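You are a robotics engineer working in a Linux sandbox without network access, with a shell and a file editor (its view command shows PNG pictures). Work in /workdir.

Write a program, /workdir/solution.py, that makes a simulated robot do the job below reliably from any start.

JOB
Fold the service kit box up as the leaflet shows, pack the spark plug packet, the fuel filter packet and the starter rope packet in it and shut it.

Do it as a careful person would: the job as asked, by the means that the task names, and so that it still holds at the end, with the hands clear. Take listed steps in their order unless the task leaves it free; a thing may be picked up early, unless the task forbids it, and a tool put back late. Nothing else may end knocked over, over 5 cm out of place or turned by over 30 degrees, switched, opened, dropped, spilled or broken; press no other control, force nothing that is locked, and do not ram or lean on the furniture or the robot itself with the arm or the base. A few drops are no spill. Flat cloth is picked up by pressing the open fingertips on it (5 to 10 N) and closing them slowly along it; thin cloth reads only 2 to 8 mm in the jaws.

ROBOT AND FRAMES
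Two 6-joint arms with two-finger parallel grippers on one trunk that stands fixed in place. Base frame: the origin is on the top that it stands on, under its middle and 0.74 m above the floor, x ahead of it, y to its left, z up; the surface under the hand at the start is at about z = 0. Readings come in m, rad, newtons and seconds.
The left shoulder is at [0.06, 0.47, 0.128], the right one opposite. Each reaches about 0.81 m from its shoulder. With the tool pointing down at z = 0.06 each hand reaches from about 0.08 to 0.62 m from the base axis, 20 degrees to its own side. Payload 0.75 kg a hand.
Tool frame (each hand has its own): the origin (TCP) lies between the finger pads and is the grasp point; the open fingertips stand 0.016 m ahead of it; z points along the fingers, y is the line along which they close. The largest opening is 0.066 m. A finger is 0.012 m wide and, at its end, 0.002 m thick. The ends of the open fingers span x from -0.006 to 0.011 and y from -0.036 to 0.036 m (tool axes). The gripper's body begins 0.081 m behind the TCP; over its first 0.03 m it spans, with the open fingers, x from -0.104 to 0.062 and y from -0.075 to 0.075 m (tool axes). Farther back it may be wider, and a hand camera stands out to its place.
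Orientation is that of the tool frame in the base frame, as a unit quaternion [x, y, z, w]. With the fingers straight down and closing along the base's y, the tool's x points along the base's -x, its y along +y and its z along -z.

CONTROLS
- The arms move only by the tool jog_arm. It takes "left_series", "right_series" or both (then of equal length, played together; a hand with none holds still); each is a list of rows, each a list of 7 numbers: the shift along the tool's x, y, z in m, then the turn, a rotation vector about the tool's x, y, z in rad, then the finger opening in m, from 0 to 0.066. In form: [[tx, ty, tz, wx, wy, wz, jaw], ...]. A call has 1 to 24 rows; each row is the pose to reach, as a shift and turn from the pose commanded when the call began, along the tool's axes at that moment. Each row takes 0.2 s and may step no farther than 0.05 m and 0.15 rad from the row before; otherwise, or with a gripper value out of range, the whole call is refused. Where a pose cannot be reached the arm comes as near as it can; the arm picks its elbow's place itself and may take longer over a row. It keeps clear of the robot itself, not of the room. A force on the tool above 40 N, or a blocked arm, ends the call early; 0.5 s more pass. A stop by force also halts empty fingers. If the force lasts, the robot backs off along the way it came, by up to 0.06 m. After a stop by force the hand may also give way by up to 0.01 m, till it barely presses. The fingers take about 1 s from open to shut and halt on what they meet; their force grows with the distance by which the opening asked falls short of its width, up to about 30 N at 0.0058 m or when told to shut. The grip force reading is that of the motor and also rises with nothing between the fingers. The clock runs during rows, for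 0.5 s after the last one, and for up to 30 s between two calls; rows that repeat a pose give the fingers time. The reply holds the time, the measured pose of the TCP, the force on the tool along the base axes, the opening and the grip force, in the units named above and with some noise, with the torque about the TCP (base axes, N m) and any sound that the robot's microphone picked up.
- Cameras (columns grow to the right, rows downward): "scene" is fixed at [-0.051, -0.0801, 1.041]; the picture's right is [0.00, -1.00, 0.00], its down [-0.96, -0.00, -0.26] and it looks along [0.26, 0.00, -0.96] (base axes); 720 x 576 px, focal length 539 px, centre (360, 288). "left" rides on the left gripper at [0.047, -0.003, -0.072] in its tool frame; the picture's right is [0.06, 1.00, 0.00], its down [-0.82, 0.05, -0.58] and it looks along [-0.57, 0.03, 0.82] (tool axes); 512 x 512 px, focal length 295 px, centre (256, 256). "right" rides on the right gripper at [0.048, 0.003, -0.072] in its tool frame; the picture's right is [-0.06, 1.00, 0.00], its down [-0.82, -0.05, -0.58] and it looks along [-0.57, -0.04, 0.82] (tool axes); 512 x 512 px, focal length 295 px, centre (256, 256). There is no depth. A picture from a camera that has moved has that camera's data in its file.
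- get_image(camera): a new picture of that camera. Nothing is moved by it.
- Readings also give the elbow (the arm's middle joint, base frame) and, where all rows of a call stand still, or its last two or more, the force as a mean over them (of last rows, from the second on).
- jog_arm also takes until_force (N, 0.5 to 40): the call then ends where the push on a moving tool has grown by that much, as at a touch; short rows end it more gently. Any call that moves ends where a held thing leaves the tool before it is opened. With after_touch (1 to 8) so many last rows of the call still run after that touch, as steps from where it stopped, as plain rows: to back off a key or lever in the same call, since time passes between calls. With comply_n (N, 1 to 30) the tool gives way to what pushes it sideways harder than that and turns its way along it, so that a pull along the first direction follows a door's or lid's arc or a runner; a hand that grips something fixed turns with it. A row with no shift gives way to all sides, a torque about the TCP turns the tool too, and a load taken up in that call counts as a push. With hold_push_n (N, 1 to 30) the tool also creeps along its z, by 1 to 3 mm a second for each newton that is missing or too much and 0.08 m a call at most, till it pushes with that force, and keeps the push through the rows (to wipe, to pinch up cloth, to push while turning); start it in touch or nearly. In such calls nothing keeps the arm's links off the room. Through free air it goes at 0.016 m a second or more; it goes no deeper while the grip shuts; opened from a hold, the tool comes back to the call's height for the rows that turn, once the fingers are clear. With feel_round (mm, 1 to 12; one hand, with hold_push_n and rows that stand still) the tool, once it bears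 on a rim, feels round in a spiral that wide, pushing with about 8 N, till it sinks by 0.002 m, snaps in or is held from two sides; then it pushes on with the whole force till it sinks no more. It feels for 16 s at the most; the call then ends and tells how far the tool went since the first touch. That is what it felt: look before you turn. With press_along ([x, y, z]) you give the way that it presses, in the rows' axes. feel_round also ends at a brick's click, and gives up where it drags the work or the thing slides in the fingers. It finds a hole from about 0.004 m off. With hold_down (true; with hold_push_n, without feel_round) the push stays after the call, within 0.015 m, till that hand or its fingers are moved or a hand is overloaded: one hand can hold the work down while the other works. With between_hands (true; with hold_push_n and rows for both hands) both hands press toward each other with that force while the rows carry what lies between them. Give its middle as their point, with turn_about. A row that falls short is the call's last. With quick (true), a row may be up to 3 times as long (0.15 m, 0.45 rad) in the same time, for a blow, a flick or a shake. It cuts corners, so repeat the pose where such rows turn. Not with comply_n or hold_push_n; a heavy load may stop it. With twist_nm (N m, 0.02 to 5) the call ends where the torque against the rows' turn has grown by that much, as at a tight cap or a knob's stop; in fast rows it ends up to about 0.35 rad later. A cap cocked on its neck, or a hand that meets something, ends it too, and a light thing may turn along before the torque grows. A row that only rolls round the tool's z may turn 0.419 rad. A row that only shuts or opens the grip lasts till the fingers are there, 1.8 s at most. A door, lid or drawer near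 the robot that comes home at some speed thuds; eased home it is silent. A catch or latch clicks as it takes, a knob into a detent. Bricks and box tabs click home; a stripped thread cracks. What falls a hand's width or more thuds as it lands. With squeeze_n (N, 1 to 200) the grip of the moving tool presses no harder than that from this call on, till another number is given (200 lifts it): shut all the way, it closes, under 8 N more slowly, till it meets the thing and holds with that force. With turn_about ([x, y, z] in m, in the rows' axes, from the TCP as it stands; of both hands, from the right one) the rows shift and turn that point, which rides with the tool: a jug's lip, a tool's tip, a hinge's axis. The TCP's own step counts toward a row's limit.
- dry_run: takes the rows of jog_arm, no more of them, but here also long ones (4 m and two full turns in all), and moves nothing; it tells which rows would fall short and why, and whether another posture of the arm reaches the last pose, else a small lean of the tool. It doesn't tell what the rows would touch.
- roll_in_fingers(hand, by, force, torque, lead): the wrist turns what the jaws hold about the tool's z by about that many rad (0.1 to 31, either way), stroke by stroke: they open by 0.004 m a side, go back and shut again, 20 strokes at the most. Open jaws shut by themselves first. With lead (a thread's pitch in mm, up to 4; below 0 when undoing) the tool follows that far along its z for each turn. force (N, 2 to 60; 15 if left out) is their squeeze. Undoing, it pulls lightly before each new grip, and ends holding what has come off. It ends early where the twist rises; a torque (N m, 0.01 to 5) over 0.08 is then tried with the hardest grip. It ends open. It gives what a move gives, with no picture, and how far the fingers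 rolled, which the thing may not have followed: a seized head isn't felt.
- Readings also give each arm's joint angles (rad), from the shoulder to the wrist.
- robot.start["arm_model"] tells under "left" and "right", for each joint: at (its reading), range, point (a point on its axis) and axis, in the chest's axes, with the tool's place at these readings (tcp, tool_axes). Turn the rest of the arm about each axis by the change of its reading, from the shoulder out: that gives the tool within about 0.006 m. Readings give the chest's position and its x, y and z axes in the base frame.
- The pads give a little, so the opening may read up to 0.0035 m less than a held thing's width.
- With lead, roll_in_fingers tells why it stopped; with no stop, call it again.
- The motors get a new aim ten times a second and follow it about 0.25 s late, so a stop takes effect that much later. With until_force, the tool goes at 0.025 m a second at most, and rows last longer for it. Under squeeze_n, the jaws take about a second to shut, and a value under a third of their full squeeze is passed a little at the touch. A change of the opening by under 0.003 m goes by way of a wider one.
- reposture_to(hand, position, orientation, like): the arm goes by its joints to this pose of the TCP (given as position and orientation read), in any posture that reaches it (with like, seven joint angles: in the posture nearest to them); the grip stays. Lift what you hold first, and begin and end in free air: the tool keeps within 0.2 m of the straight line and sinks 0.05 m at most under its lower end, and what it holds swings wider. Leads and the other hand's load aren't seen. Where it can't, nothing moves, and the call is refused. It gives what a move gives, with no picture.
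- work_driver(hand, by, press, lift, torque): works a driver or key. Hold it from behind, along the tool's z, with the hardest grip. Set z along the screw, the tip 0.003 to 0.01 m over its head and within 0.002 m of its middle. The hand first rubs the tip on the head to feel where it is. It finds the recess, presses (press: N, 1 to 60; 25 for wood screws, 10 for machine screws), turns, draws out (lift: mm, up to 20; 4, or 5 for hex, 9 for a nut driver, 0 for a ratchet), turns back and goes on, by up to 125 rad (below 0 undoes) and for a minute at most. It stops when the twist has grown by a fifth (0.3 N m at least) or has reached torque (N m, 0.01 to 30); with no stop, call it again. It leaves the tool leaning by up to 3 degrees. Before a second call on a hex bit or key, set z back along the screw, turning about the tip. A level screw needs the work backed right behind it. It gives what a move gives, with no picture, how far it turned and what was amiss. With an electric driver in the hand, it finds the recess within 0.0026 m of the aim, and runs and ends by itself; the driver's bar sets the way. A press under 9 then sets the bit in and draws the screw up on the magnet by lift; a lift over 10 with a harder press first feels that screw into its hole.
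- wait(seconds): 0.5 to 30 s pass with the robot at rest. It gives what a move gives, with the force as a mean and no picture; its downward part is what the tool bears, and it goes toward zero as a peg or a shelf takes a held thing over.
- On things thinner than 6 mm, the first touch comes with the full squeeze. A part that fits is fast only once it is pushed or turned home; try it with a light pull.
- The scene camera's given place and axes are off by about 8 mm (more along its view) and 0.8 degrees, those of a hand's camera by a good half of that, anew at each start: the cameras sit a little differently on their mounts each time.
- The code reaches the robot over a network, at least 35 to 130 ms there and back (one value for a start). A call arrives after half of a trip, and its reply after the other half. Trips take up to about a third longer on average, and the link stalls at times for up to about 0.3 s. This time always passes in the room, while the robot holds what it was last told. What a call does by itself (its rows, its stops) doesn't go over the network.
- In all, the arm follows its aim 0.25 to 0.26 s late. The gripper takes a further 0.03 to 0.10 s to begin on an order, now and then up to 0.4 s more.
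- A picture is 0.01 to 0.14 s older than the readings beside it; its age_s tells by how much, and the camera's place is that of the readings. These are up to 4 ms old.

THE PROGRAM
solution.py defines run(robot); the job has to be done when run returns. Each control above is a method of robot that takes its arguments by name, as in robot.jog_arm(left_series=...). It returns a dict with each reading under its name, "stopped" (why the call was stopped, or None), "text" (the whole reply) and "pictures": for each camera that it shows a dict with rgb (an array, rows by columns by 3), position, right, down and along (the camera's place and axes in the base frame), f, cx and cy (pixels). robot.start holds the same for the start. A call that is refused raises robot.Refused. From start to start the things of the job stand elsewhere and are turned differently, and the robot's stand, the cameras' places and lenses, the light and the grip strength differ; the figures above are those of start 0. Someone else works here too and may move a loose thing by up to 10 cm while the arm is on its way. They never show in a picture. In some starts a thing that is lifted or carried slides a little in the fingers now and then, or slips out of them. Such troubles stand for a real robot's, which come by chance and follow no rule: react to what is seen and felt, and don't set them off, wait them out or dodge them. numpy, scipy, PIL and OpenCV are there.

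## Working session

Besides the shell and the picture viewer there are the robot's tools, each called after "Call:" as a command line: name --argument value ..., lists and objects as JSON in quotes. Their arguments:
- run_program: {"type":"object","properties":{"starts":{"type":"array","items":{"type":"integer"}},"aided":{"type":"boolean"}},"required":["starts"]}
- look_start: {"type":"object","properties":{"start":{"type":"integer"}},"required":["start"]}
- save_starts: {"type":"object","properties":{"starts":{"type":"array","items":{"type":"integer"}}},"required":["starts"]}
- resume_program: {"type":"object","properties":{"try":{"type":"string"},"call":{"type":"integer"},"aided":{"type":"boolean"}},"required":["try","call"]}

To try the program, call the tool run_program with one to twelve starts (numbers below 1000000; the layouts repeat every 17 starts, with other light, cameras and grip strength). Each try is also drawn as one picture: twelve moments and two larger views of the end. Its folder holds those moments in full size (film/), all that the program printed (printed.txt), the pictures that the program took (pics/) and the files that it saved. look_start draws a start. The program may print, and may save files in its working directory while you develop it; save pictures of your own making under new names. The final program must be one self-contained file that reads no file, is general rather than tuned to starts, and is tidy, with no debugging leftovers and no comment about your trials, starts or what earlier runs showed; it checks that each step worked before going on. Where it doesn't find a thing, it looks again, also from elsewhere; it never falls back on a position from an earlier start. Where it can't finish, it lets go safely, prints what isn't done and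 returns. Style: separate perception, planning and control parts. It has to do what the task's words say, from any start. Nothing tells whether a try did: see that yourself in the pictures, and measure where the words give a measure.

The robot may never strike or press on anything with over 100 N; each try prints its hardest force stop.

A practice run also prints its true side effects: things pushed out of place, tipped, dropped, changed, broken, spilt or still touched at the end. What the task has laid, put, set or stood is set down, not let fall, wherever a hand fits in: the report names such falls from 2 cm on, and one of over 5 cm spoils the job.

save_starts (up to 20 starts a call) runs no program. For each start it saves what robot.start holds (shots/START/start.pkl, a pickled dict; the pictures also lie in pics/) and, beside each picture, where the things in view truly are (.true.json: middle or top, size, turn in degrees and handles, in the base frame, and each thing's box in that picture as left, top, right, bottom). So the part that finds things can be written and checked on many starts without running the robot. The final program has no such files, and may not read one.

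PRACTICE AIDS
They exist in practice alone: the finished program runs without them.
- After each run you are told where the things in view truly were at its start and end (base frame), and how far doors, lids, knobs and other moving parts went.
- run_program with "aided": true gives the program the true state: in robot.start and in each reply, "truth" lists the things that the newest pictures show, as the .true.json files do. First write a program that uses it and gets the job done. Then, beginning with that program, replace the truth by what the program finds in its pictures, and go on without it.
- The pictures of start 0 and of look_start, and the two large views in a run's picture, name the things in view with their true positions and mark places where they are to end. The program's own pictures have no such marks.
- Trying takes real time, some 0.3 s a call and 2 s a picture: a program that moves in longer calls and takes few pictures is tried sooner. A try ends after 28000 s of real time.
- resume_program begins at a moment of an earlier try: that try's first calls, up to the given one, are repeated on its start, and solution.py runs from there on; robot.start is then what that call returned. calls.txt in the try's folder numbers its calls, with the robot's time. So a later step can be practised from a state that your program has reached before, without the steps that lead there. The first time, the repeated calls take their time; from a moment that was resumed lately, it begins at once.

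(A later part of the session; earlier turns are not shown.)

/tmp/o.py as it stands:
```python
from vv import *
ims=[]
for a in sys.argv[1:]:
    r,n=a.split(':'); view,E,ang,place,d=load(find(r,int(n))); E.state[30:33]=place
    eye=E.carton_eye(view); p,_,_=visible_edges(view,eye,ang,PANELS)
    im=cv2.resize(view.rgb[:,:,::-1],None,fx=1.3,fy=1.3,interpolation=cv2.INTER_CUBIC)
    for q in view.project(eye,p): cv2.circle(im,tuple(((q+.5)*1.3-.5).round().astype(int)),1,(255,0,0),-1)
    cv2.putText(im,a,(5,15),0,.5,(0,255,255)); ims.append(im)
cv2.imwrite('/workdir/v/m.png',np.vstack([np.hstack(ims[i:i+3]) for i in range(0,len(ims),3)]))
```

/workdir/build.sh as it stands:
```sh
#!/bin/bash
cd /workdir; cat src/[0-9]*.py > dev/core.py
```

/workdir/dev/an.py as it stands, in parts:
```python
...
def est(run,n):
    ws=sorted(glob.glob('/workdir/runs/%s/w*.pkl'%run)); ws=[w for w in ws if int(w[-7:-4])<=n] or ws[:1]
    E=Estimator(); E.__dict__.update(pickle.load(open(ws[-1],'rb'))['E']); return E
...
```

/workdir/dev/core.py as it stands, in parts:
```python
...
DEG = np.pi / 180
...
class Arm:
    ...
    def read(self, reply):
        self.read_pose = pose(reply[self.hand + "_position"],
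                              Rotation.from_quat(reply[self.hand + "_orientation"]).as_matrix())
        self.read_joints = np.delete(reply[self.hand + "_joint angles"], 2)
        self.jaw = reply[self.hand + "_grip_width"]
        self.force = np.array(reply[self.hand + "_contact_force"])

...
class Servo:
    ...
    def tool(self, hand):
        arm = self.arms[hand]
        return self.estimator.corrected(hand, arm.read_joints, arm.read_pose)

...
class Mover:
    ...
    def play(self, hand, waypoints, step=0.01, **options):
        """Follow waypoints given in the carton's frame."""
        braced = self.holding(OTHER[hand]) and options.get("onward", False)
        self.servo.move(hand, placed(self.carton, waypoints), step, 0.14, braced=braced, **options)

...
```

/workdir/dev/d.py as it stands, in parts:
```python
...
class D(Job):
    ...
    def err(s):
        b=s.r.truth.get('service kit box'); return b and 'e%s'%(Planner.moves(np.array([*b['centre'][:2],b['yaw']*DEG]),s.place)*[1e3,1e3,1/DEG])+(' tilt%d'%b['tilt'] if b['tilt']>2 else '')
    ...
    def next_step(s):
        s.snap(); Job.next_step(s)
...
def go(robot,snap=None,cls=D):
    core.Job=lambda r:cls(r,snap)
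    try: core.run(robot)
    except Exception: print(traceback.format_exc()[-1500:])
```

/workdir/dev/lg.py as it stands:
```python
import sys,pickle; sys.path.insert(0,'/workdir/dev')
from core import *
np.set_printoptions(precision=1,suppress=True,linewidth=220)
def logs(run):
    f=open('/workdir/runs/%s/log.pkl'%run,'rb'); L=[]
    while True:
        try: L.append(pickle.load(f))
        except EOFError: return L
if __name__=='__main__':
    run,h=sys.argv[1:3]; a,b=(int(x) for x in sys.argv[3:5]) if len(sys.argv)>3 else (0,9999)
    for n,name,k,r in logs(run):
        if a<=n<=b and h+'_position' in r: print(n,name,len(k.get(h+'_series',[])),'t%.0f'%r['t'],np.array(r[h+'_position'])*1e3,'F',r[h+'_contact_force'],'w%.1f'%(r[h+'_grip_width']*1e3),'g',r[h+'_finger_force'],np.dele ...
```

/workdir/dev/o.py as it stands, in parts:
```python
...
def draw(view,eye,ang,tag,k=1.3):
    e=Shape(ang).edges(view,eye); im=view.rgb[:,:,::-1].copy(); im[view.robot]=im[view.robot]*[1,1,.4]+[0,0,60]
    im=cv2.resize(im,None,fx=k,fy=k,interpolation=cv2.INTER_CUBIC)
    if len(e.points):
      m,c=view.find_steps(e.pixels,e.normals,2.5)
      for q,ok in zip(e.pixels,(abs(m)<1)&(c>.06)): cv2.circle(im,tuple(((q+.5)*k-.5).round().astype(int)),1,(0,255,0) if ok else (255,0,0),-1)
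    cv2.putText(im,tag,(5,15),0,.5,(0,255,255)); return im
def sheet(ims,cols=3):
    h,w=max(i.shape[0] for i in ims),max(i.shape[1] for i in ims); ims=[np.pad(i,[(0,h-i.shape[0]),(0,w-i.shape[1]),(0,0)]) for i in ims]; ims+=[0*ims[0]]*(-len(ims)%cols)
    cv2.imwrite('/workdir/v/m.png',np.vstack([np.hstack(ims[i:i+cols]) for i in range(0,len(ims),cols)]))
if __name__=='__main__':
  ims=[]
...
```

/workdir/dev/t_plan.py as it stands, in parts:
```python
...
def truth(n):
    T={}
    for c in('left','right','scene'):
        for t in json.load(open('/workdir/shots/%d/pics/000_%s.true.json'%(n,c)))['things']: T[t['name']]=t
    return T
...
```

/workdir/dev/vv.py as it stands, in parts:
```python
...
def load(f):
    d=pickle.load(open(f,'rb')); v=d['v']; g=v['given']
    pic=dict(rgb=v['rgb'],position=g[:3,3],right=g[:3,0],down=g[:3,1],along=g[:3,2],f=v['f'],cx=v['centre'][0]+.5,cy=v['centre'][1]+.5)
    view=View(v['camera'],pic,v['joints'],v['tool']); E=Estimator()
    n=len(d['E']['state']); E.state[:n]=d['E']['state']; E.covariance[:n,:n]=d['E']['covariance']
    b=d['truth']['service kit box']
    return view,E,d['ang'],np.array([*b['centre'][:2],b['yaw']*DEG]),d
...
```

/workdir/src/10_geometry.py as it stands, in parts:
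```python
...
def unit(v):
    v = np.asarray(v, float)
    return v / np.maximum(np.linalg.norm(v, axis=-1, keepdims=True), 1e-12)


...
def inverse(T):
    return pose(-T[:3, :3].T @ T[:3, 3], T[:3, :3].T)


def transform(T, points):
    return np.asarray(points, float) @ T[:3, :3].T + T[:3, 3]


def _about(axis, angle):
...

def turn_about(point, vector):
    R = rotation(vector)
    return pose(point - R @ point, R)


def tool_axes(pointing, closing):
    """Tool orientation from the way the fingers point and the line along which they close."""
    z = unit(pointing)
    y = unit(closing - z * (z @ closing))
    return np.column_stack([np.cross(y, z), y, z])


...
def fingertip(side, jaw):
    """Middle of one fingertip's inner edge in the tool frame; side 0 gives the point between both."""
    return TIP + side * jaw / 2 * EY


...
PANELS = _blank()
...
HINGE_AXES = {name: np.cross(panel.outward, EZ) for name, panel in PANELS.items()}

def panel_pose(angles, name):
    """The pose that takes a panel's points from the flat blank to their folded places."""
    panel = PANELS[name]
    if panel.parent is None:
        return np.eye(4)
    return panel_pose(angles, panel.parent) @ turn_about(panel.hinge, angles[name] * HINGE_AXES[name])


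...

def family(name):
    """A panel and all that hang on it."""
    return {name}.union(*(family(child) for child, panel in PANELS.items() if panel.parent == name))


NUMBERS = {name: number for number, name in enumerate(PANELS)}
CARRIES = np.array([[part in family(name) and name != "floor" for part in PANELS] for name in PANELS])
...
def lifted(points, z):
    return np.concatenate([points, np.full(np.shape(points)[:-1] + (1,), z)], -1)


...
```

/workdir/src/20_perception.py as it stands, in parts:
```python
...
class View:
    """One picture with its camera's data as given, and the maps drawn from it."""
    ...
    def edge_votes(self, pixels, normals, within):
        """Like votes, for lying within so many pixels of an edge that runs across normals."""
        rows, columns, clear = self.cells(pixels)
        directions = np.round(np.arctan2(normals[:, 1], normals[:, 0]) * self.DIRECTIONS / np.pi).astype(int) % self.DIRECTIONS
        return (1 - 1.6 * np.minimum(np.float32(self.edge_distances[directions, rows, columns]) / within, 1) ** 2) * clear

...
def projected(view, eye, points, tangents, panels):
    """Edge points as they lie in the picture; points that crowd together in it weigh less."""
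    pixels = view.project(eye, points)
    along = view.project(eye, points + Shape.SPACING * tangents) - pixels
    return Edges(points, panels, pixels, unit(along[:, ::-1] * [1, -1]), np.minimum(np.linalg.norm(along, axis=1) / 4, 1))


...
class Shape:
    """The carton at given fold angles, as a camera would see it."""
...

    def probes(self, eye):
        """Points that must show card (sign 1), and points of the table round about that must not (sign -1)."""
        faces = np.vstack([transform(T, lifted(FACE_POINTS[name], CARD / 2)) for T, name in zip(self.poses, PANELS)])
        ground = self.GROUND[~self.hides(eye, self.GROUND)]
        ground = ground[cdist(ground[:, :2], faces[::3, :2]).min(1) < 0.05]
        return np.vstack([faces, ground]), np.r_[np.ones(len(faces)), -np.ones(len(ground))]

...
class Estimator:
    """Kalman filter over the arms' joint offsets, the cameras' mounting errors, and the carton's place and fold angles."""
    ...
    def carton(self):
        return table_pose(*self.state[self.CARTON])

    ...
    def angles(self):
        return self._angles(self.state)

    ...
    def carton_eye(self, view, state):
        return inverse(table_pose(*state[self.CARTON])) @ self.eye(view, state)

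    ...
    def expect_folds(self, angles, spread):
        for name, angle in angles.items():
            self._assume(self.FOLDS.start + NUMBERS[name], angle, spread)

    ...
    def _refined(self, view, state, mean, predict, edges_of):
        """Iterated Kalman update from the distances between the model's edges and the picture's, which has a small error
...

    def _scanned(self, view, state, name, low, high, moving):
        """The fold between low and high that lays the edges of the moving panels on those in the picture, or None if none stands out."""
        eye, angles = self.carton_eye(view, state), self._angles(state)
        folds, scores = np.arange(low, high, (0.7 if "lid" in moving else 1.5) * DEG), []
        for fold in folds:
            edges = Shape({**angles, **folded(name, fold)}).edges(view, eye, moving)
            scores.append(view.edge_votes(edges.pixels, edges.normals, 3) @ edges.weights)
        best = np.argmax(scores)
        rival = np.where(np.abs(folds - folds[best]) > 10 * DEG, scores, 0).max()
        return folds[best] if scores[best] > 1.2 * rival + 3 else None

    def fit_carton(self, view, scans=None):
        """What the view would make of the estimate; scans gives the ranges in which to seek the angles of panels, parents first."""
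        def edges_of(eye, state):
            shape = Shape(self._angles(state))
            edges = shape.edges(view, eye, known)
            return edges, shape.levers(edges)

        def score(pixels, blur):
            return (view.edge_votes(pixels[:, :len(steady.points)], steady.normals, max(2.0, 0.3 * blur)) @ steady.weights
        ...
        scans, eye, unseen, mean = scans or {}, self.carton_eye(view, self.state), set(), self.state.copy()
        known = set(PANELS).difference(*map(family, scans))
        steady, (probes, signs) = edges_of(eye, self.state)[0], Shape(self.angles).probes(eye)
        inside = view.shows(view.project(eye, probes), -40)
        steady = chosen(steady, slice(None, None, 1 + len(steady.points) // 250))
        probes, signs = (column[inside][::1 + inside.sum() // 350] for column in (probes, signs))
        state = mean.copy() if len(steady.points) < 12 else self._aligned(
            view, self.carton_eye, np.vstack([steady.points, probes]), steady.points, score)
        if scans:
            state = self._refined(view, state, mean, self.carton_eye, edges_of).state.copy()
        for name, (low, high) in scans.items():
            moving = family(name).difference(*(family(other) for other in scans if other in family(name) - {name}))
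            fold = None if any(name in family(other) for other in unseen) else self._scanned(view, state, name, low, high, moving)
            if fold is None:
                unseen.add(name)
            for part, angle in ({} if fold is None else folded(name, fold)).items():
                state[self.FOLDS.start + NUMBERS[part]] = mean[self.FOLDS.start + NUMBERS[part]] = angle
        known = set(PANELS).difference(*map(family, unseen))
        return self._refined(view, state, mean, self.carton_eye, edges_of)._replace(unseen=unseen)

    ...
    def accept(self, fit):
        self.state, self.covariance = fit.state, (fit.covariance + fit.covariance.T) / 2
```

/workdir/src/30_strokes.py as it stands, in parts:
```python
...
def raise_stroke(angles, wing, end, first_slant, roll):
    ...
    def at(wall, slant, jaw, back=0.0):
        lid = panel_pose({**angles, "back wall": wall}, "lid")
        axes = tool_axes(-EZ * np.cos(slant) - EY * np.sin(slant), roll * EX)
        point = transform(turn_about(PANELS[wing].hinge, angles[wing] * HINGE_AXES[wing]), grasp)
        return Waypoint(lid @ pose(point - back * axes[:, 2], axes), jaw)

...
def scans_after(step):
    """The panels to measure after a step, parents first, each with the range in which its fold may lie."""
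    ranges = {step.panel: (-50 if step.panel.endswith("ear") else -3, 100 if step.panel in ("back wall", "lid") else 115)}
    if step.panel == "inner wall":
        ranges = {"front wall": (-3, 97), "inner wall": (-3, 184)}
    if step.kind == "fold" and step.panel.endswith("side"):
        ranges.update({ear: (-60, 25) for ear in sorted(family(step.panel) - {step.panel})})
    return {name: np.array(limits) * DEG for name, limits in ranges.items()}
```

```bash
cd /workdir/dev; for a in "6 77 80" "6 124 127" "6 132 135" "6 425 429" "6 435 439" "6 445 449" "6 471 474" "0 80 83" "0 88 91" "4 102 105" "4 110 113" "6 362 364"; do set -- $a; echo "s$1"; python an.py 065_start$1 $2 $3 | cut -c1-190; done
```

```text
s6
77 r4 [-116.    2.   16.][-151.    2.    7.] F[ 1.  1. -6.] box[-0. -1.  1.]    
78 l10 [ 43. -33.   5.] F[  0.  -8. -22.] | r10 [-106.    2.   10.][-143.    2.    1.] F[ 22.  11. -13.] box[-0. -1.  1.]    
79 l17 [ 43. -33.   5.] F[ -7.  -4. -21.] | r17 [-81.   2.  35.][-116.    2.   25.] F[2. 3. 8.] box[ 1.  0. -0.]  LS7  
80 l6 [ 43. -34.   5.] F[ 10. -11. -22.] | r6 [-110.   -2.   72.][-145.   -2.   63.] F[-0.  0.  9.] box[ 1.  0. -0.]    
s6
124 r4 [118.  31.  18.][153.  28.   9.] F[-3.  2. -6.] box[ 2. -2. -0.]    
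125 l9 [-8.  1.  6.] F[ 12.  -5. -19.] | r9 [108.  32.  13.][145.  29.   4.] F[-29.   5. -14.] box[ 2. -2. -0.]    
126 l17 [-7.  0.  6.] F[ 11.  -1. -21.] | r17 [77. 37. 32.][111.  34.  22.] F[-7.  5.  7.] box[ 1. -3.  1.]  RS2  
127 l7 [-7.  1.  6.] F[  7.  -4. -26.] | r7 [111.  29.  74.][146.  27.  65.] F[1. 1. 9.] box[ 3. -3.  1.]    
s6
132 r4 [117.  34.  16.][152.  31.   8.] F[-3.  1. -7.] box[ 1. -0.  0.]    
133 l9 [-8.  3.  6.] F[  1.   6. -18.] | r9 [106.  34.  13.][144.  32.   4.] F[-31.   8. -13.] box[ 1. -0.  0.]    
134 l17 [-8.  3.  6.] F[  6.   2. -19.] | r17 [80. 38. 33.][115.  35.  23.] F[-13.   9.   4.] box[ 0. -1.  0.]  RS59  
135 l7 [-8.  3.  6.] F[  2.   0. -24.] | r7 [110.  32.  74.][145.  29.  65.] F[1. 1. 8.] box[ 0. -1.  0.]  RS26  
s6
425 r4 [-46. 233.  16.][-44. 269.   8.] F[ 2. -0. -6.] box[ 2. -1.  0.]    
426 l11 [-35. 169.   3.] F[  2.  -2. -23.] | r11 [-53. 221.  12.][-49. 260.   3.] F[-11. -29.  -7.] box[ 2. -2.  0.]    
427 l20 [-34. 171.   4.] F[  1.  15. -18.] | r20 [-43. 191.  41.][-40. 226.  31.] F[-3. -2.  7.] box[2. 0. 0.]    
428 l8 [-34. 171.   4.] F[  3.  -4. -19.] | r8 [-47. 220.  77.][-44. 255.  68.] F[-1.  0.  8.] box[2. 0. 0.]    
429 r5 [  2. 244. 106.][-20. 302.  83.] F[12.  5. -1.] box[2. 0. 0.]    
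s6
435 r4 [-46. 235.  16.][-43. 269.   8.] F[-0. -2. -5.] box[ 1. -2.  0.]    
436 l11 [-36. 169.   4.] F[  0.   3. -21.] | r11 [-52. 220.  12.][-48. 258.   3.] F[ -7. -25. -10.] box[ 2. -3.  0.]    
437 l20 [-35. 172.   4.] F[  1.  -8. -21.] | r20 [-45. 191.  42.][-42. 226.  32.] F[-1. -3.  6.] box[ 3. -1.  0.]    
438 l8 [-35. 172.   3.] F[  2.  -5. -20.] | r8 [-49. 220.  77.][-46. 255.  68.] F[1. 0. 8.] box[ 3. -2.  0.]    
439 r5 [  2. 245. 106.][-21. 302.  84.] F[12.  6.  0.] box[ 3. -2.  0.]    
s6
445 r4 [-50. 233.  17.][-45. 268.   9.] F[ 3.  0. -5.] box[ 0. -1. -0.]    
446 l11 [-36. 172.   4.] F[ -0.   0. -21.] | r11 [-55. 219.  12.][-49. 257.   4.] F[-13. -25.  -6.] box[ 2. -4.  1.]    
447 l20 [-36. 173.   3.] F[  0.  14. -17.] | r20 [-47. 189.  40.][-42. 223.  31.] F[-2. -1.  8.] box[ 2. -3.  1.]    
448 l7 [-36. 173.   3.] F[  2.  -1. -19.] | r7 [-50. 221.  79.][-45. 255.  71.] F[-1. -0.  8.] box[ 2. -3.  1.]    
449 r7 [  2. 243. 105.][-20. 301.  83.] F[12.  6.  0.] box[ 2. -4.  1.]    
s6
471 r4 [-50. 235.  17.][-45. 269.  10.] F[ 2.  1. -5.] box[ 1. -1.  1.]    
472 l11 [-37. 175.   3.] F[ -2.  22. -20.] | r11 [-55. 221.  12.][-49. 258.   4.] F[ -6. -24. -10.] box[ 1. -3.  1.]    
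473 l20 [-36. 177.   3.] F[ -1.  10. -19.] | r20 [-48. 193.  40.][-43. 229.  31.] F[-4. -5.  9.] box[ 0. -2.  1.]  flap79  
474 l8 [-36. 177.   3.] F[  2. -12. -20.] | r8 [-50. 221.  79.][-46. 255.  71.] F[-1. -0.  8.] box[ 0. -2.  1.]  flap39  
s0
80 r4 [151.  -0.   8.][116.  -3.  16.] F[-2.  0. -6.] box[ 0. -3. -1.]    
81 l10 [-44.  -2.   3.] F[  5.  -7. -18.] | r10 [144.  -0.   3.][107.  -3.  12.] F[-19.   0. -20.] box[ 0. -3.  0.]    
82 l17 [-44.  -2.   4.] F[  9.   1. -19.] | r17 [121.  -0.  30.][86. -3. 40.] F[-0.  1. 10.] box[-0. -3. -1.]    
83 l7 [-44.  -3.   3.] F[ -2.  -9. -19.] | r7 [144.  -2.  66.][109.  -5.  74.] F[0. 1. 9.] box[-0. -3. -1.]    
s0
88 r4 [152.   1.   8.][117.  -2.  17.] F[-2.  1. -6.] box[ 1. -3. -0.]    
89 l9 [-43.  -2.   3.] F[ 11.   8. -18.] | r9 [149.   0.   3.][111.  -3.  12.] F[-24.   5. -20.] box[ 1. -3. -0.]    
90 l17 [-44.  -2.   3.] F[  7.  -7. -25.] | r17 [125.  -1.  30.][89. -4. 39.] F[-6.  1.  7.] box[ 1. -3. -0.]  RS52  
91 l6 [-44.  -2.   3.] F[ -2. -11. -23.] | r6 [145.  -1.  65.][110.  -4.  74.] F[1. 1. 8.] box[ 1. -3. -0.]  RS23  
s4
102 l4 [-118.   34.   17.][-153.   32.    8.] F[-2.  3. -5.] box[-3.  1. -0.]    
103 l10 [-105.   31.   12.][-143.   28.    3.] F[ 29. -11.  -7.] | r10 [45. 34.  4.] F[-12.   1. -23.] box[-1.  1. -0.]    
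104 l17 [-80.  43.  39.][-114.   40.   30.] F[ 2. -1.  7.] | r17 [45. 33.  4.] F[-10.  -1. -24.] box[-1.  1.  1.]  LS3 RFE-29  
105 l6 [-107.   31.   76.][-141.   28.   68.] F[ 1. -1.  9.] | r6 [45. 33.  4.] F[ -3.  -6. -28.] box[-1.  1.  1.]    
s4
110 l4 [-118.   33.   16.][-153.   30.    8.] F[-1.  2. -6.] box[-2.  1.  1.]    
111 l10 [-104.   32.   12.][-142.   29.    3.] F[ 29. -12.  -8.] | r10 [45. 34.  4.] F[-11.   4. -24.] box[-2.  1.  1.]    
112 l17 [-83.  37.  42.][-118.   34.   33.] F[ 7. -1.  8.] | r17 [46. 33.  4.] F[-11.   0. -24.] box[-1.  0.  1.]  LS60  
113 l7 [-106.   32.   77.][-141.   29.   68.] F[ 1. -2.  8.] | r7 [46. 33.  4.] F[ -3.  -7. -28.] box[-1.  0.  1.]  LS27  
s6
362 r4 [-103.  177.   16.][-138.  177.    8.] F[ 2. -1. -4.] box[ 1. -3.  0.]    
363 l9 [ 65. 191.   7.] F[-1. -2. -2.] | r9 [-89. 179.  12.][-130.  179.    2.] F[-6. -6.  1.] box[ 1. -2.  0.]   in row 9 (right hand): the force 
364 r2 [-81. 178.  15.][-134.  178.    1.] F[-10.  -7.  -0.] box[ 1. -2.  0.]    
```

```bash
cd /workdir; ls runs/065_start6/snap* | tr '\n' ' ' | sed 's/runs.065_start6.//g'; cat > dev/x1.py <<'E'
from d import *
def tipinfo(s,hand):
    L=inverse(s.carton)@s.servo.tool(hand); w=s.servo.arms[hand].jaw
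    tips=[transform(L,fingertip(k,w))*1e3 for k in (1,-1)]
    return tips, -s.carton[:3,:3].T@s.servo.arms[hand].force
class X(D):
    def _lift(s,hand,legs):
        def rep(tag):
            tips,F=tipinfo(s,hand); t=max(tips,key=lambda p:p[1]); T=s.r.truth
            print('   ',tag,'tip y%.1f z%.1f'%(t[1],t[2]),'F',F,'flap%.1f lid%.1f'%(T['flap']['now'],T['lid']['now']),s.err())
        s.play(hand, legs["hover"] + legs["reach"][:1])
        s.play(hand, legs["reach"][1:3], 0.003, onward=True); rep('down')
        s.play(hand, legs["reach"][3:], 0.003, onward=True); rep('push')
        w=legs['work']
        for i in range(0,8):
            s.play(hand, w[i:i+1], onward=True); rep('w%d'%i)
            if i>3 and s.r.truth['flap']['now']<2: break
        else:
            s.play(hand, w[8:], onward=True); rep('end')
        s.play(hand, legs["leave"], onward=True)
    def work(s):
        for k in range(3):
            s.next_step()
            if s.angles['flap']>5*DEG: break
    def clear_away(s): pass
E
cat > solution.py <<'E'
import sys; sys.path.insert(0,'/workdir/dev')
from x1 import *
def run(robot): go(robot,('065_start6',432),X)
E
```

```text
snap112.pkl snap129.pkl snap137.pkl snap163.pkl snap182.pkl snap200.pkl snap210.pkl snap227.pkl snap244.pkl snap261.pkl snap278.pkl snap294.pkl snap304.pkl snap325.pkl snap344.pkl snap35.pkl snap351.pkl snap370.pkl snap385.pkl snap393.pkl snap408.pkl snap415.pkl snap432.pkl snap442.pkl snap452.pkl snap46.pkl snap460.pkl snap468.pkl snap476.pkl snap490.pkl snap500.pkl snap517.pkl snap532.pkl snap544.pkl snap557.pkl snap56.pkl snap573.pkl snap69.pkl snap82.pkl snap98.pkl 
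```

Call:
resume_program --try "065_start6" --call 432 --aided true

```text
start 6: the program ran to its end; ended at 1045 s after 50 calls; force stops 3, the hardest at 40 N; side effects: kit box lid is still touched; picture: runs/066_start6/film.png
truly, at the start (base frame, m): service kit box middle [0.194, -0.173, 0.002], turned 145.0 degrees; spark plug packet middle [0.295, 0.129, 0.01], turned -70.0 degrees; service kit box inside top [0.193, -0.174, 0.003], turned 145.0 degrees; fuel filter packet middle [0.094, 0.074, 0.01], turned -139.0 degrees; starter rope packet middle [0.344, 0.038, 0.009], turned -102.0 degrees; service kit box left front ear middle [0.343, -0.171, 0.002], turned to -0.0 degrees (shut 90.0, open 0.0); service kit box left side middle [0.292, -0.242, 0.002], turned to 0.0 degrees (shut 90.0, open 0.0); service kit box front wall middle [0.243, -0.103, 0.002], turned to -0.0 degrees (shut 90.0, open 0.0); service kit box wall top middle [0.259, -0.081, 0.002], turned to -0.0 degrees (shut 90.0, open 0.0); service kit box inner wall middle [0.274, -0.06, 0.002], turned to -0.0 degrees (shut 90.0, open 0.0); service kit box left back ear middle [0.243, -0.311, 0.002], turned to 0.0 degrees (shut 90.0, open 0.0); service kit box back wall middle [0.145, -0.242, 0.002], turned to -0.0 degrees (shut 90.0, open 0.0); box leaflet middle [0.571, -0.111, 0.133], turned -82.0 degrees; service kit box right front ear middle [0.146, -0.032, 0.002], turned to -0.0 degrees (shut 90.0, open 0.0); service kit box right side middle [0.096, -0.103, 0.002], turned to 0.0 degrees (shut 90.0, open 0.0); service kit box left lid wing middle [0.186, -0.373, 0.002], turned to 0.0 degrees (shut 90.0, open 0.0)
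truly, at the end (base frame, m): service kit box middle [0.222, 0.045, 0.002], turned -170.0 degrees; spark plug packet middle [0.319, 0.526, 0.01], turned -119.0 degrees; service kit box inside top [0.222, 0.043, 0.003], turned -170.0 degrees; fuel filter packet middle [0.409, 0.444, 0.01], turned 179.0 degrees; starter rope packet middle [0.321, 0.441, 0.009], turned 180.0 degrees; service kit box lid middle [0.25, -0.118, 0.001], turned to 0.0 degrees (shut 90.0, open 0.0); service kit box left lid wing middle [0.341, -0.105, 0.019], turned to 90.6 degrees (shut 90.0, open 0.0); service kit box lid flap middle [0.263, -0.189, 0.012], turned to 34.6 degrees (shut 90.0, open 0.0); service kit box back wall middle [0.236, -0.039, 0.002], turned to -0.1 degrees (shut 90.0, open 0.0); service kit box right lid wing middle [0.16, -0.136, 0.019], turned to 90.9 degrees (shut 90.0, open 0.0); service kit box left back ear middle [0.302, -0.003, 0.025], turned to 85.3 degrees (shut 90.0, open 0.0); service kit box right back ear middle [0.163, -0.027, 0.025], turned to 83.9 degrees (shut 90.0, open 0.0); service kit box left side middle [0.317, 0.061, 0.025], turned to 89.0 degrees (shut 90.0, open 0.0); service kit box right side middle [0.126, 0.028, 0.025], turned to 89.0 degrees (shut 90.0, open 0.0); service kit box inner wall middle [0.213, 0.099, 0.026], turned to 92.1 degrees (shut 90.0, open 0.0); service kit box wall top middle [0.212, 0.103, 0.049], turned to 87.0 degrees (shut 90.0, open 0.0)
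truly, parts that move: service kit box left front ear turns from 90 (shut) to 0 (open) degrees: -0 at the start, -45.3 to 159.6 on the way, 89.6 at the end; service kit box left side turns from 90 (shut) to 0 (open) degrees: 0 at the start, 0 to 152.5 on the way, 89 at the end; service kit box front wall turns from 90 (shut) to 0 (open) degrees: -0 at the start, -0.8 to 91.1 on the way, 89.4 at the end; service kit box wall top turns from 90 (shut) to 0 (open) degrees: -0 at the start, -0.6 to 97.5 on the way, 87 at the end; service kit box inner wall turns from 90 (shut) to 0 (open) degrees: -0 at the start, -0 to 110.6 on the way, 92.1 at the end; service kit box left back ear turns from 90 (shut) to 0 (open) degrees: 0 at the start, -45.2 to 160.4 on the way, 85.3 at the end; service kit box back wall turns from 90 (shut) to 0 (open) degrees: -0 at the start, -2.5 to 2.7 on the way, -0.1 at the end; service kit box right front ear turns from 90 (shut) to 0 (open) degrees: -0 at the start, -55.6 to 153 on the way, 89.6 at the end
0.]
    w3 tip y258.1 z5.0 F [  1. -19.   9.] flap2.9 lid0.1 e[ 2. -3. -0.]
    w4 tip y258.0 z6.1 F [  0. -22.   9.] flap4.7 lid0.1 e[ 2. -3. -0.]
    w5 tip y257.6 z8.8 F [ -1. -23.   8.] flap8.6 lid0.1 e[ 2. -3. -0.]
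    w6 tip y256.5 z12.3 F [ -1. -22.   9.] flap13.6 lid0.1 e[ 3. -3. -0.]
    w7 tip y231.1 z21.2 F [ 1. -0.  7.] flap0.1 lid0.1 e[ 2. -1. -0.]
448 t1003 c3 LIFT flap @434 r 0.65/0.15 -> FW89 WT89 IW91 LS89 LFE83(90) LBE86 LW89 RS89 RFE84(~90) RBE84 RW92 e[-0. -1. -0.]
    down tip y264.9 z3.8 F [  6.   1. -13.] flap0.2 lid0.1 e[ 2. -3. -0.]
    push tip y257.9 z3.9 F [ -8. -23. -10.] flap0.1 lid0.1 e[ 2. -3. -0.]
    w0 tip y257.9 z4.7 F [ -2. -19.   7.] flap0.6 lid0.1 e[ 2. -3. -0.]
    w1 tip y257.6 z5.2 F [ -2. -20.   7.] flap1.6 lid0.1 e[ 2. -3. -0.]
    w2 tip y257.5 z5.5 F [  9. -16.   8.] flap2.1 lid0.1 e[ 2. -3. -0.]
    w3 tip y257.5 z6.6 F [  5. -17.   8.] flap3.7 lid0.1 e[ 2. -3. -1.]
    w4 tip y257.2 z8.9 F [  3. -18.   8.] flap6.8 lid0.1 e[ 2. -3. -1.]
    w5 tip y257.0 z10.2 F [ -1. -19.   9.] flap8.9 lid0.1 e[ 2. -3. -1.]
    w6 tip y256.6 z12.8 F [ -2. -21.   8.] flap12.9 lid0.1 e[ 2. -3. -1.]
    w7 tip y256.3 z14.1 F [ -1. -21.   8.] flap14.8 lid0.1 e[ 2. -3. -1.]
    end tip y224.2 z30.1 F [-1. -2.  7.] flap1.8 lid0.1 e[ 2. -1. -0.]
465 t1024 c4 LIFT flap @450 r 0.60/0.29 -> FW89 WT89 IW91 flap3 LS89 LFE83(90) LBE86 LW89 RS89 RFE84(~90) RBE84 RW92 e[ 0. -1.  0.]
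    down tip y264.9 z2.5 F [  6.   2. -13.] flap1.9 lid0.0 e[ 2. -1. -1.]
    push tip y258.4 z2.6 F [ -6. -23.  -7.] flap2.0 lid0.0 e[ 2. -2. -1.]
    w0 tip y258.4 z3.1 F [ -0. -20.   8.] flap2.8 lid0.0 e[ 2. -2. -1.]
    w1 tip y258.3 z4.7 F [ -0. -18.   7.] flap5.1 lid0.0 e[ 2. -2. -1.]
    w2 tip y258.2 z5.0 F [  7. -16.   5.] flap5.6 lid0.0 e[ 2. -2. -1.]
    w3 tip y258.1 z5.5 F [  4. -18.   6.] flap6.5 lid0.0 e[ 2. -2. -1.]
    w4 tip y257.7 z7.1 F [  1. -19.   8.] flap8.8 lid0.0 e[ 2. -2. -1.]
    w5 tip y257.1 z9.5 F [ -2. -21.   8.] flap12.2 lid0.1 e[ 3. -2. -1.]
    w6 tip y256.4 z12.7 F [ -1. -21.   9.] flap17.4 lid0.1 e[ 3. -2. -1.]
    w7 tip y256.0 z14.7 F [ -3. -23.   7.] flap20.4 lid0.1 e[ 3. -3. -1.]
    end tip y231.0 z29.5 F [ 1. -5.  9.] flap72.7 lid0.1 e[ 3. -2. -1.]
482 t1045 c5 LIFT flap @467 r 0.68/0.15 -> FW89 WT89 IW91 flap34 LS89 LFE83(90) LBE86 LW89 RS89 RFE84(~90) RBE84 RW92 e[ 1. -1. -1.]
Not done: folding the box up, packing the starter rope packet, packing the fuel filter packet, packing the spark plug packet, shutting the box.
```

```bash
cd /workdir
python - <<'E'
import re
p='src/10_geometry.py'; s=open(p).read()
old=s[s.index('def panel_pose(angles, name):'):s.index('def family(name):')]
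new='''def crease_turn(name, angle):
    """What a fold by angle (any shape) does to a panel, seen from its parent."""
    axis, hinge, T = np.abs(HINGE_AXES[name]).argmax(), PANELS[name].hinge, np.zeros(np.shape(angle) + (4, 4))
    T[..., :3, :3] = _about(axis, angle * HINGE_AXES[name][axis])
    T[..., :3, 3], T[..., 3, 3] = hinge - T[..., :3, :3] @ hinge, 1
    return T


def panel_pose(angles, name):
    """The pose that takes a panel's points from the flat blank to their folded places."""
    return panel_pose(angles, PANELS[name].parent) @ crease_turn(name, angles[name]) if PANELS[name].parent else np.eye(4)


def panel_poses(angles):
    poses = {"floor": np.eye(4)}
    for name, panel in list(PANELS.items())[1:]:
        poses[name] = poses[panel.parent] @ crease_turn(name, angles[name])
    return poses


'''
s=s.replace(old,new)
old=s[s.index('def turn_about(point, vector):'):s.index('def tool_axes(')]
s=s.replace(old,'')
open(p,'w').write(s)
p='src/30_strokes.py'; s=open(p).read()
s=s.replace('transform(turn_about(PANELS[wing].hinge, angles[wing] * HINGE_AXES[wing]), grasp)','transform(crease_turn(wing, angles[wing]), grasp)')
open(p,'w').write(s)

p='src/20_perception.py'; s=open(p).read()
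s=s.replace('np.arctan2(normals[:, 1], normals[:, 0])','np.arctan2(normals[..., 1], normals[..., 0])')
s=s.replace('unit(along[:, ::-1] * [1, -1]), np.minimum(np.linalg.norm(along, axis=1) / 4, 1))','unit(along[..., ::-1] * [1, -1]), np.minimum(np.linalg.norm(along, axis=-1) / 4, 1))')
old=s[s.index('    def _scanned(self'):s.index('    def fit_carton(')]
new='''    def _scanned(self, view, state, scans):
        """The folds that lay the edges of the scanned panels best on those in the picture, and the panels for which none stands out.
        A beam search from parents to children that ignores what is hidden is followed by a closer look at its best finds."""
        eye, moving = self.carton_eye(view, state), set().union(*map(family, scans))
        beam, scores = state[None, self.FOLDS], np.zeros(1)
        for name, (low, high) in scans.items():
            grid = np.arange(low, high, {"back wall": 1, "lid": 1, "wall top": 14}.get(name, 1.5) * DEG)
            beam, scores = np.repeat(beam, len(grid), 0), np.repeat(scores, len(grid))
            beam[:, NUMBERS[name]] = np.resize(grid, len(beam))
            for part in family(name).difference(*(family(other) for other in scans if other in family(name) - {name})):
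                scores += np.concatenate([Shape.support(view, eye, folds, part) for folds in np.array_split(beam, 1 + len(beam) // 2000)])
            beam, scores = (column[np.argsort(-scores)[:500]] for column in (beam, scores))
        rims = {name: (panel_pose(dict(zip(PANELS, beam.T)), name) @ lifted(lifted(PANELS[name].outline, 0.0), 1.0).T) for name in scans}
        finds, votes = [], []
        for k in range(len(beam)):
            if len(finds) < 60 and all(max(np.abs(rim[k] - rim[j]).max() for rim in rims.values()) > 0.0025 for j in finds):
                edges = Shape(dict(zip(PANELS, beam[k]))).edges(view, eye, moving)
                votes.append(CARRIES @ np.bincount(edges.panels, view.edge_votes(edges.pixels, edges.normals, 3) * edges.weights, len(PANELS)))
                finds.append(k)
        votes, unseen = np.array(votes), set()
        best = np.argmax(sum(votes[:, NUMBERS[name]] for name in scans if PANELS[name].parent not in moving))
        for name in scans:
            apart = np.linalg.norm(rims[name][finds] - rims[name][finds[best]], axis=1).max(1) > 0.009
            if votes[best, NUMBERS[name]] < 1.2 * np.where(apart, votes[:, NUMBERS[name]], 0).max() + 3:
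                unseen |= family(name) & set(scans)
        return {name: beam[finds[best], NUMBERS[name]] for name in scans if name not in unseen}, unseen

'''
s=s.replace(old,new)
old=s[s.index('        if scans:\n            state = self._refined'):s.index('        known = set(PANELS).difference(*map(family, unseen))')]
new='''        if scans:
            state = self._refined(view, state, mean, self.carton_eye, edges_of).state.copy()
            folds, unseen = self._scanned(view, state, scans)
            for name, fold in folds.items():
                state[self.FOLDS.start + NUMBERS[name]] = mean[self.FOLDS.start + NUMBERS[name]] = fold
'''
s=s.replace(old,new)
s=s.replace('''    def probes(self, eye):''','''    @classmethod
    def support(cls, view, eye, folds, name):
        """For each row of fold angles, how much of a panel's cut edges lies on edges in the picture."""
        own = np.flatnonzero((cls.OWNERS == NUMBERS[name]) & (cls.CREASE_SIDES == 0))[::3]
        T = panel_pose(dict(zip(PANELS, folds.T)), name)
        points, tangents = (vectors[own] @ np.swapaxes(T[:, :3, :3], 1, 2) for vectors in (cls.POINTS, cls.TANGENTS))
        edges = projected(view, eye, points + T[:, None, :3, 3], tangents, None)
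        return (np.maximum(view.edge_votes(edges.pixels, edges.normals, 4), -0.1) * edges.weights).sum(1)

    def probes(self, eye):''')
open(p,'w').write(s)
p='src/30_strokes.py'; s=open(p).read()
s=s.replace('''{"front wall": (-3, 97), "inner wall": (-3, 184)}''','''{"front wall": (-3, 97), "wall top": (0, 99), "inner wall": (-3, 125)}''')
open(p,'w').write(s)
E
./build.sh
cat > dev/ts2.py <<'E'
# ts2.py runs... : redo the logged scans
from o import *
import glob,time
SHORT=lambda k:''.join(w[0] for w in k.split()).upper() if ' ' in k else k
def loadw(f):
    d=pickle.load(open(f,'rb')); E=Estimator(); E.__dict__.update(d['E']); p,j,t=d['p']
    p=dict(p,rgb=cv2.imread(f.replace('/w','/c',3).replace('/corkdir','/workdir')[:-4]+'_%s.jpg'%d['cam'])[:,:,::-1]); return View(d['cam'],p,j,t),E,d
FRONTS={"front wall": (-3, 97), "wall top": (0, 99), "inner wall": (-3, 125)}; LIDS={"back wall":(20,96),"lid":(-3,100),"flap":(20,110)}
if __name__=='__main__':
  only=sys.argv[1]
  for run in sys.argv[2:]:
    for f in sorted(glob.glob('/workdir/runs/%s/w*.pkl'%run)):
        d=pickle.load(open(f,'rb')); sc=d.get('scans')
        if not sc: continue
        if 'inner wall' in sc: sc={k:np.array(v)*DEG for k,v in FRONTS.items()}
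        if 'lid' in sc: sc={k:np.array(v)*DEG for k,v in LIDS.items()}
        if only!='all' and only not in sc: continue
        view,E,d=loadw(f); E.expect_folds({k:E.angles[k] for k in sc},.15); t=time.time(); fit=E.fit_carton(view,sc); t=time.time()-t; E.accept(fit)
        T=d['truth']; e={k:E.angles[k]/DEG-T[k]['now'] for k in sc if k not in fit.unseen}
        bad=[k for k in e if abs(e[k])>(12 if k in('wall top','inner wall') else 3)] or ('inner wall' in e and abs(sum(e.values()))>3)
        if bad or fit.unseen or not fit.good or only!='all': print(run[-6:],f[-7:-4],'%.1fs'%t,'%.0f/%.2f'%fit[2:4],*['%s%.0f(%s%.0f)'%(SHORT(k),E.angles[k]/DEG,'~'*(T[k]['n']<int(f[-7:-4])-1),T[k]['now']) if k not in fit.unseen else SHORT(k)+'?' for k in sc],'BAD'*bool(bad and fit.good),'nofit'*(not fit.good))
E
cd dev; python ts2.py "inner wall" 065_start0 065_start4 065_start6; python ts2.py lid 065_start6
```

```text
start0 272 0.9s 371/0.86 FW0(-0) WT13(5) IW2(12)  
start0 288 0.8s 387/0.76 FW56(48) WT41(33) IW? BAD 
start0 291 0.6s 125/0.74 FW? WT? IW?  
start0 293 0.7s 381/0.84 FW50(48) WT27(33) IW26(23)  
start0 295 0.6s 306/0.77 FW49(48) WT29(33) IW26(23)  
start0 315 0.6s 100/0.45 FW35(52) WT70(33) IW?  nofit
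start0 317 0.8s 64/0.27 FW39(52) WT? IW?  nofit
start0 321 0.7s 156/0.48 FW49(52) WT29(33) IW76(71)  nofit
start0 323 0.7s 209/0.62 FW50(52) WT28(33) IW?  
start0 341 0.7s 108/0.48 FW40(52) WT70(33) IW?  nofit
start0 357 0.7s 156/0.53 FW47(52) WT57(33) IW? BAD 
start4 255 0.9s 352/0.91 FW1(1) WT-0(5) IW10(6)  
start4 257 0.8s 441/0.94 FW1(1) WT1(5) IW9(6)  
start4 274 0.8s 434/0.93 FW? WT? IW?  
start4 289 0.9s 177/0.78 FW? WT? IW?  
start4 308 0.7s 360/0.85 FW52(51) WT15(16) IW42(42)  
start4 327 0.6s 67/0.55 FW? WT? IW?  
start4 345 0.6s 106/0.64 FW? WT? IW?  
start4 347 1.0s 234/0.76 FW51(52) WT37(18) IW50(69) BAD 
start4 351 1.1s 343/0.92 FW51(52) WT29(18) IW59(69)  
start4 371 1.1s 155/0.62 FW44(52) WT71(14) IW? BAD 
start4 374 0.6s 428/0.93 FW49(52) WT39(14) IW46(69) BAD 
start4 393 0.7s 339/0.86 FW49(46) WT-0(18) IW84(69) BAD 
start4 395 0.6s 383/0.86 FW43(46) WT45(18) IW45(69) BAD 
start4 415 0.8s 123/0.86 FW? WT? IW?  
start4 418 0.7s 423/0.92 FW50(52) WT40(18) IW50(69) BAD 
start4 435 0.9s 384/0.89 FW45(41) WT-3(18) IW85(69) BAD 
start4 438 0.8s 149/0.82 FW? WT? IW?  
start4 449 0.7s 253/0.86 FW37(40) WT? IW? BAD 
start4 451 0.7s 513/0.85 FW32(40) WT61(18) IW35(69) BAD 
start4 454 0.7s 426/0.85 FW39(40) WT28(18) IW60(69)  
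start4 456 0.7s 100/0.82 FW? WT? IW?  
start4 475 0.8s 297/0.86 FW52(51) WT14(19) IW72(69)  
start4 478 0.7s 344/0.88 FW53(51) WT0(19) IW84(69) BAD 
start4 480 0.9s 239/0.76 FW44(51) WT56(19) IW? BAD 
start4 483 0.7s 314/0.90 FW50(51) WT26(19) IW62(69)  
start4 501 0.7s 141/0.88 FW? WT? IW?  
start4 522 0.7s 101/0.59 FW45(52) WT56(28) IW? BAD 
start4 524 0.6s 132/0.68 FW? WT? IW?  
start6 278 0.7s 202/0.90 FW2(2) WT11(4) IW2(9)  
start6 294 0.7s 254/0.74 FW50(48) WT-0(47) IW57(11) BAD 
start6 302 0.8s 157/0.79 FW? WT? IW?  
start6 304 0.7s 264/0.89 FW36(37) WT56(41) IW? BAD 
start6 325 0.8s 78/0.55 FW59(51) WT57(55) IW? BAD 
start6 344 0.7s 176/0.94 FW90(90) WT71(77) IW108(102)  
start6 351 0.8s 168/0.85 FW89(89) WT100(87) IW80(92) BAD 
start6 573 0.7s 134/0.84 BW? lid? flap?  
```

```bash
cd /workdir/dev; cat > dv.py <<'E'
# dv.py run:n ... : overlay with the TRUE folds (pose refined)
from ts2 import *
ims=[]
for a in sys.argv[1:]:
    r,n=a.split(':'); view,E,d=loadw(glob.glob('/workdir/runs/%s*/w%03d.pkl'%(r,int(n)))[0])
    E.expect_folds({k:t['now']*DEG for k,t in d['truth'].items() if k in PANELS and 'now' in t},.002); f=E.fit_carton(view); E.accept(f)
    ims.append(draw(view,E.carton_eye(view,E.state),E.angles,a+' %.0f %.2f'%f[2:4],1.0))
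sheet(ims)
E
python dv.py 065_start6:294 065_start4:274 065_start4:289 065_start4:374 065_start0:321 065_start6:573
```

```text
(no output)
```

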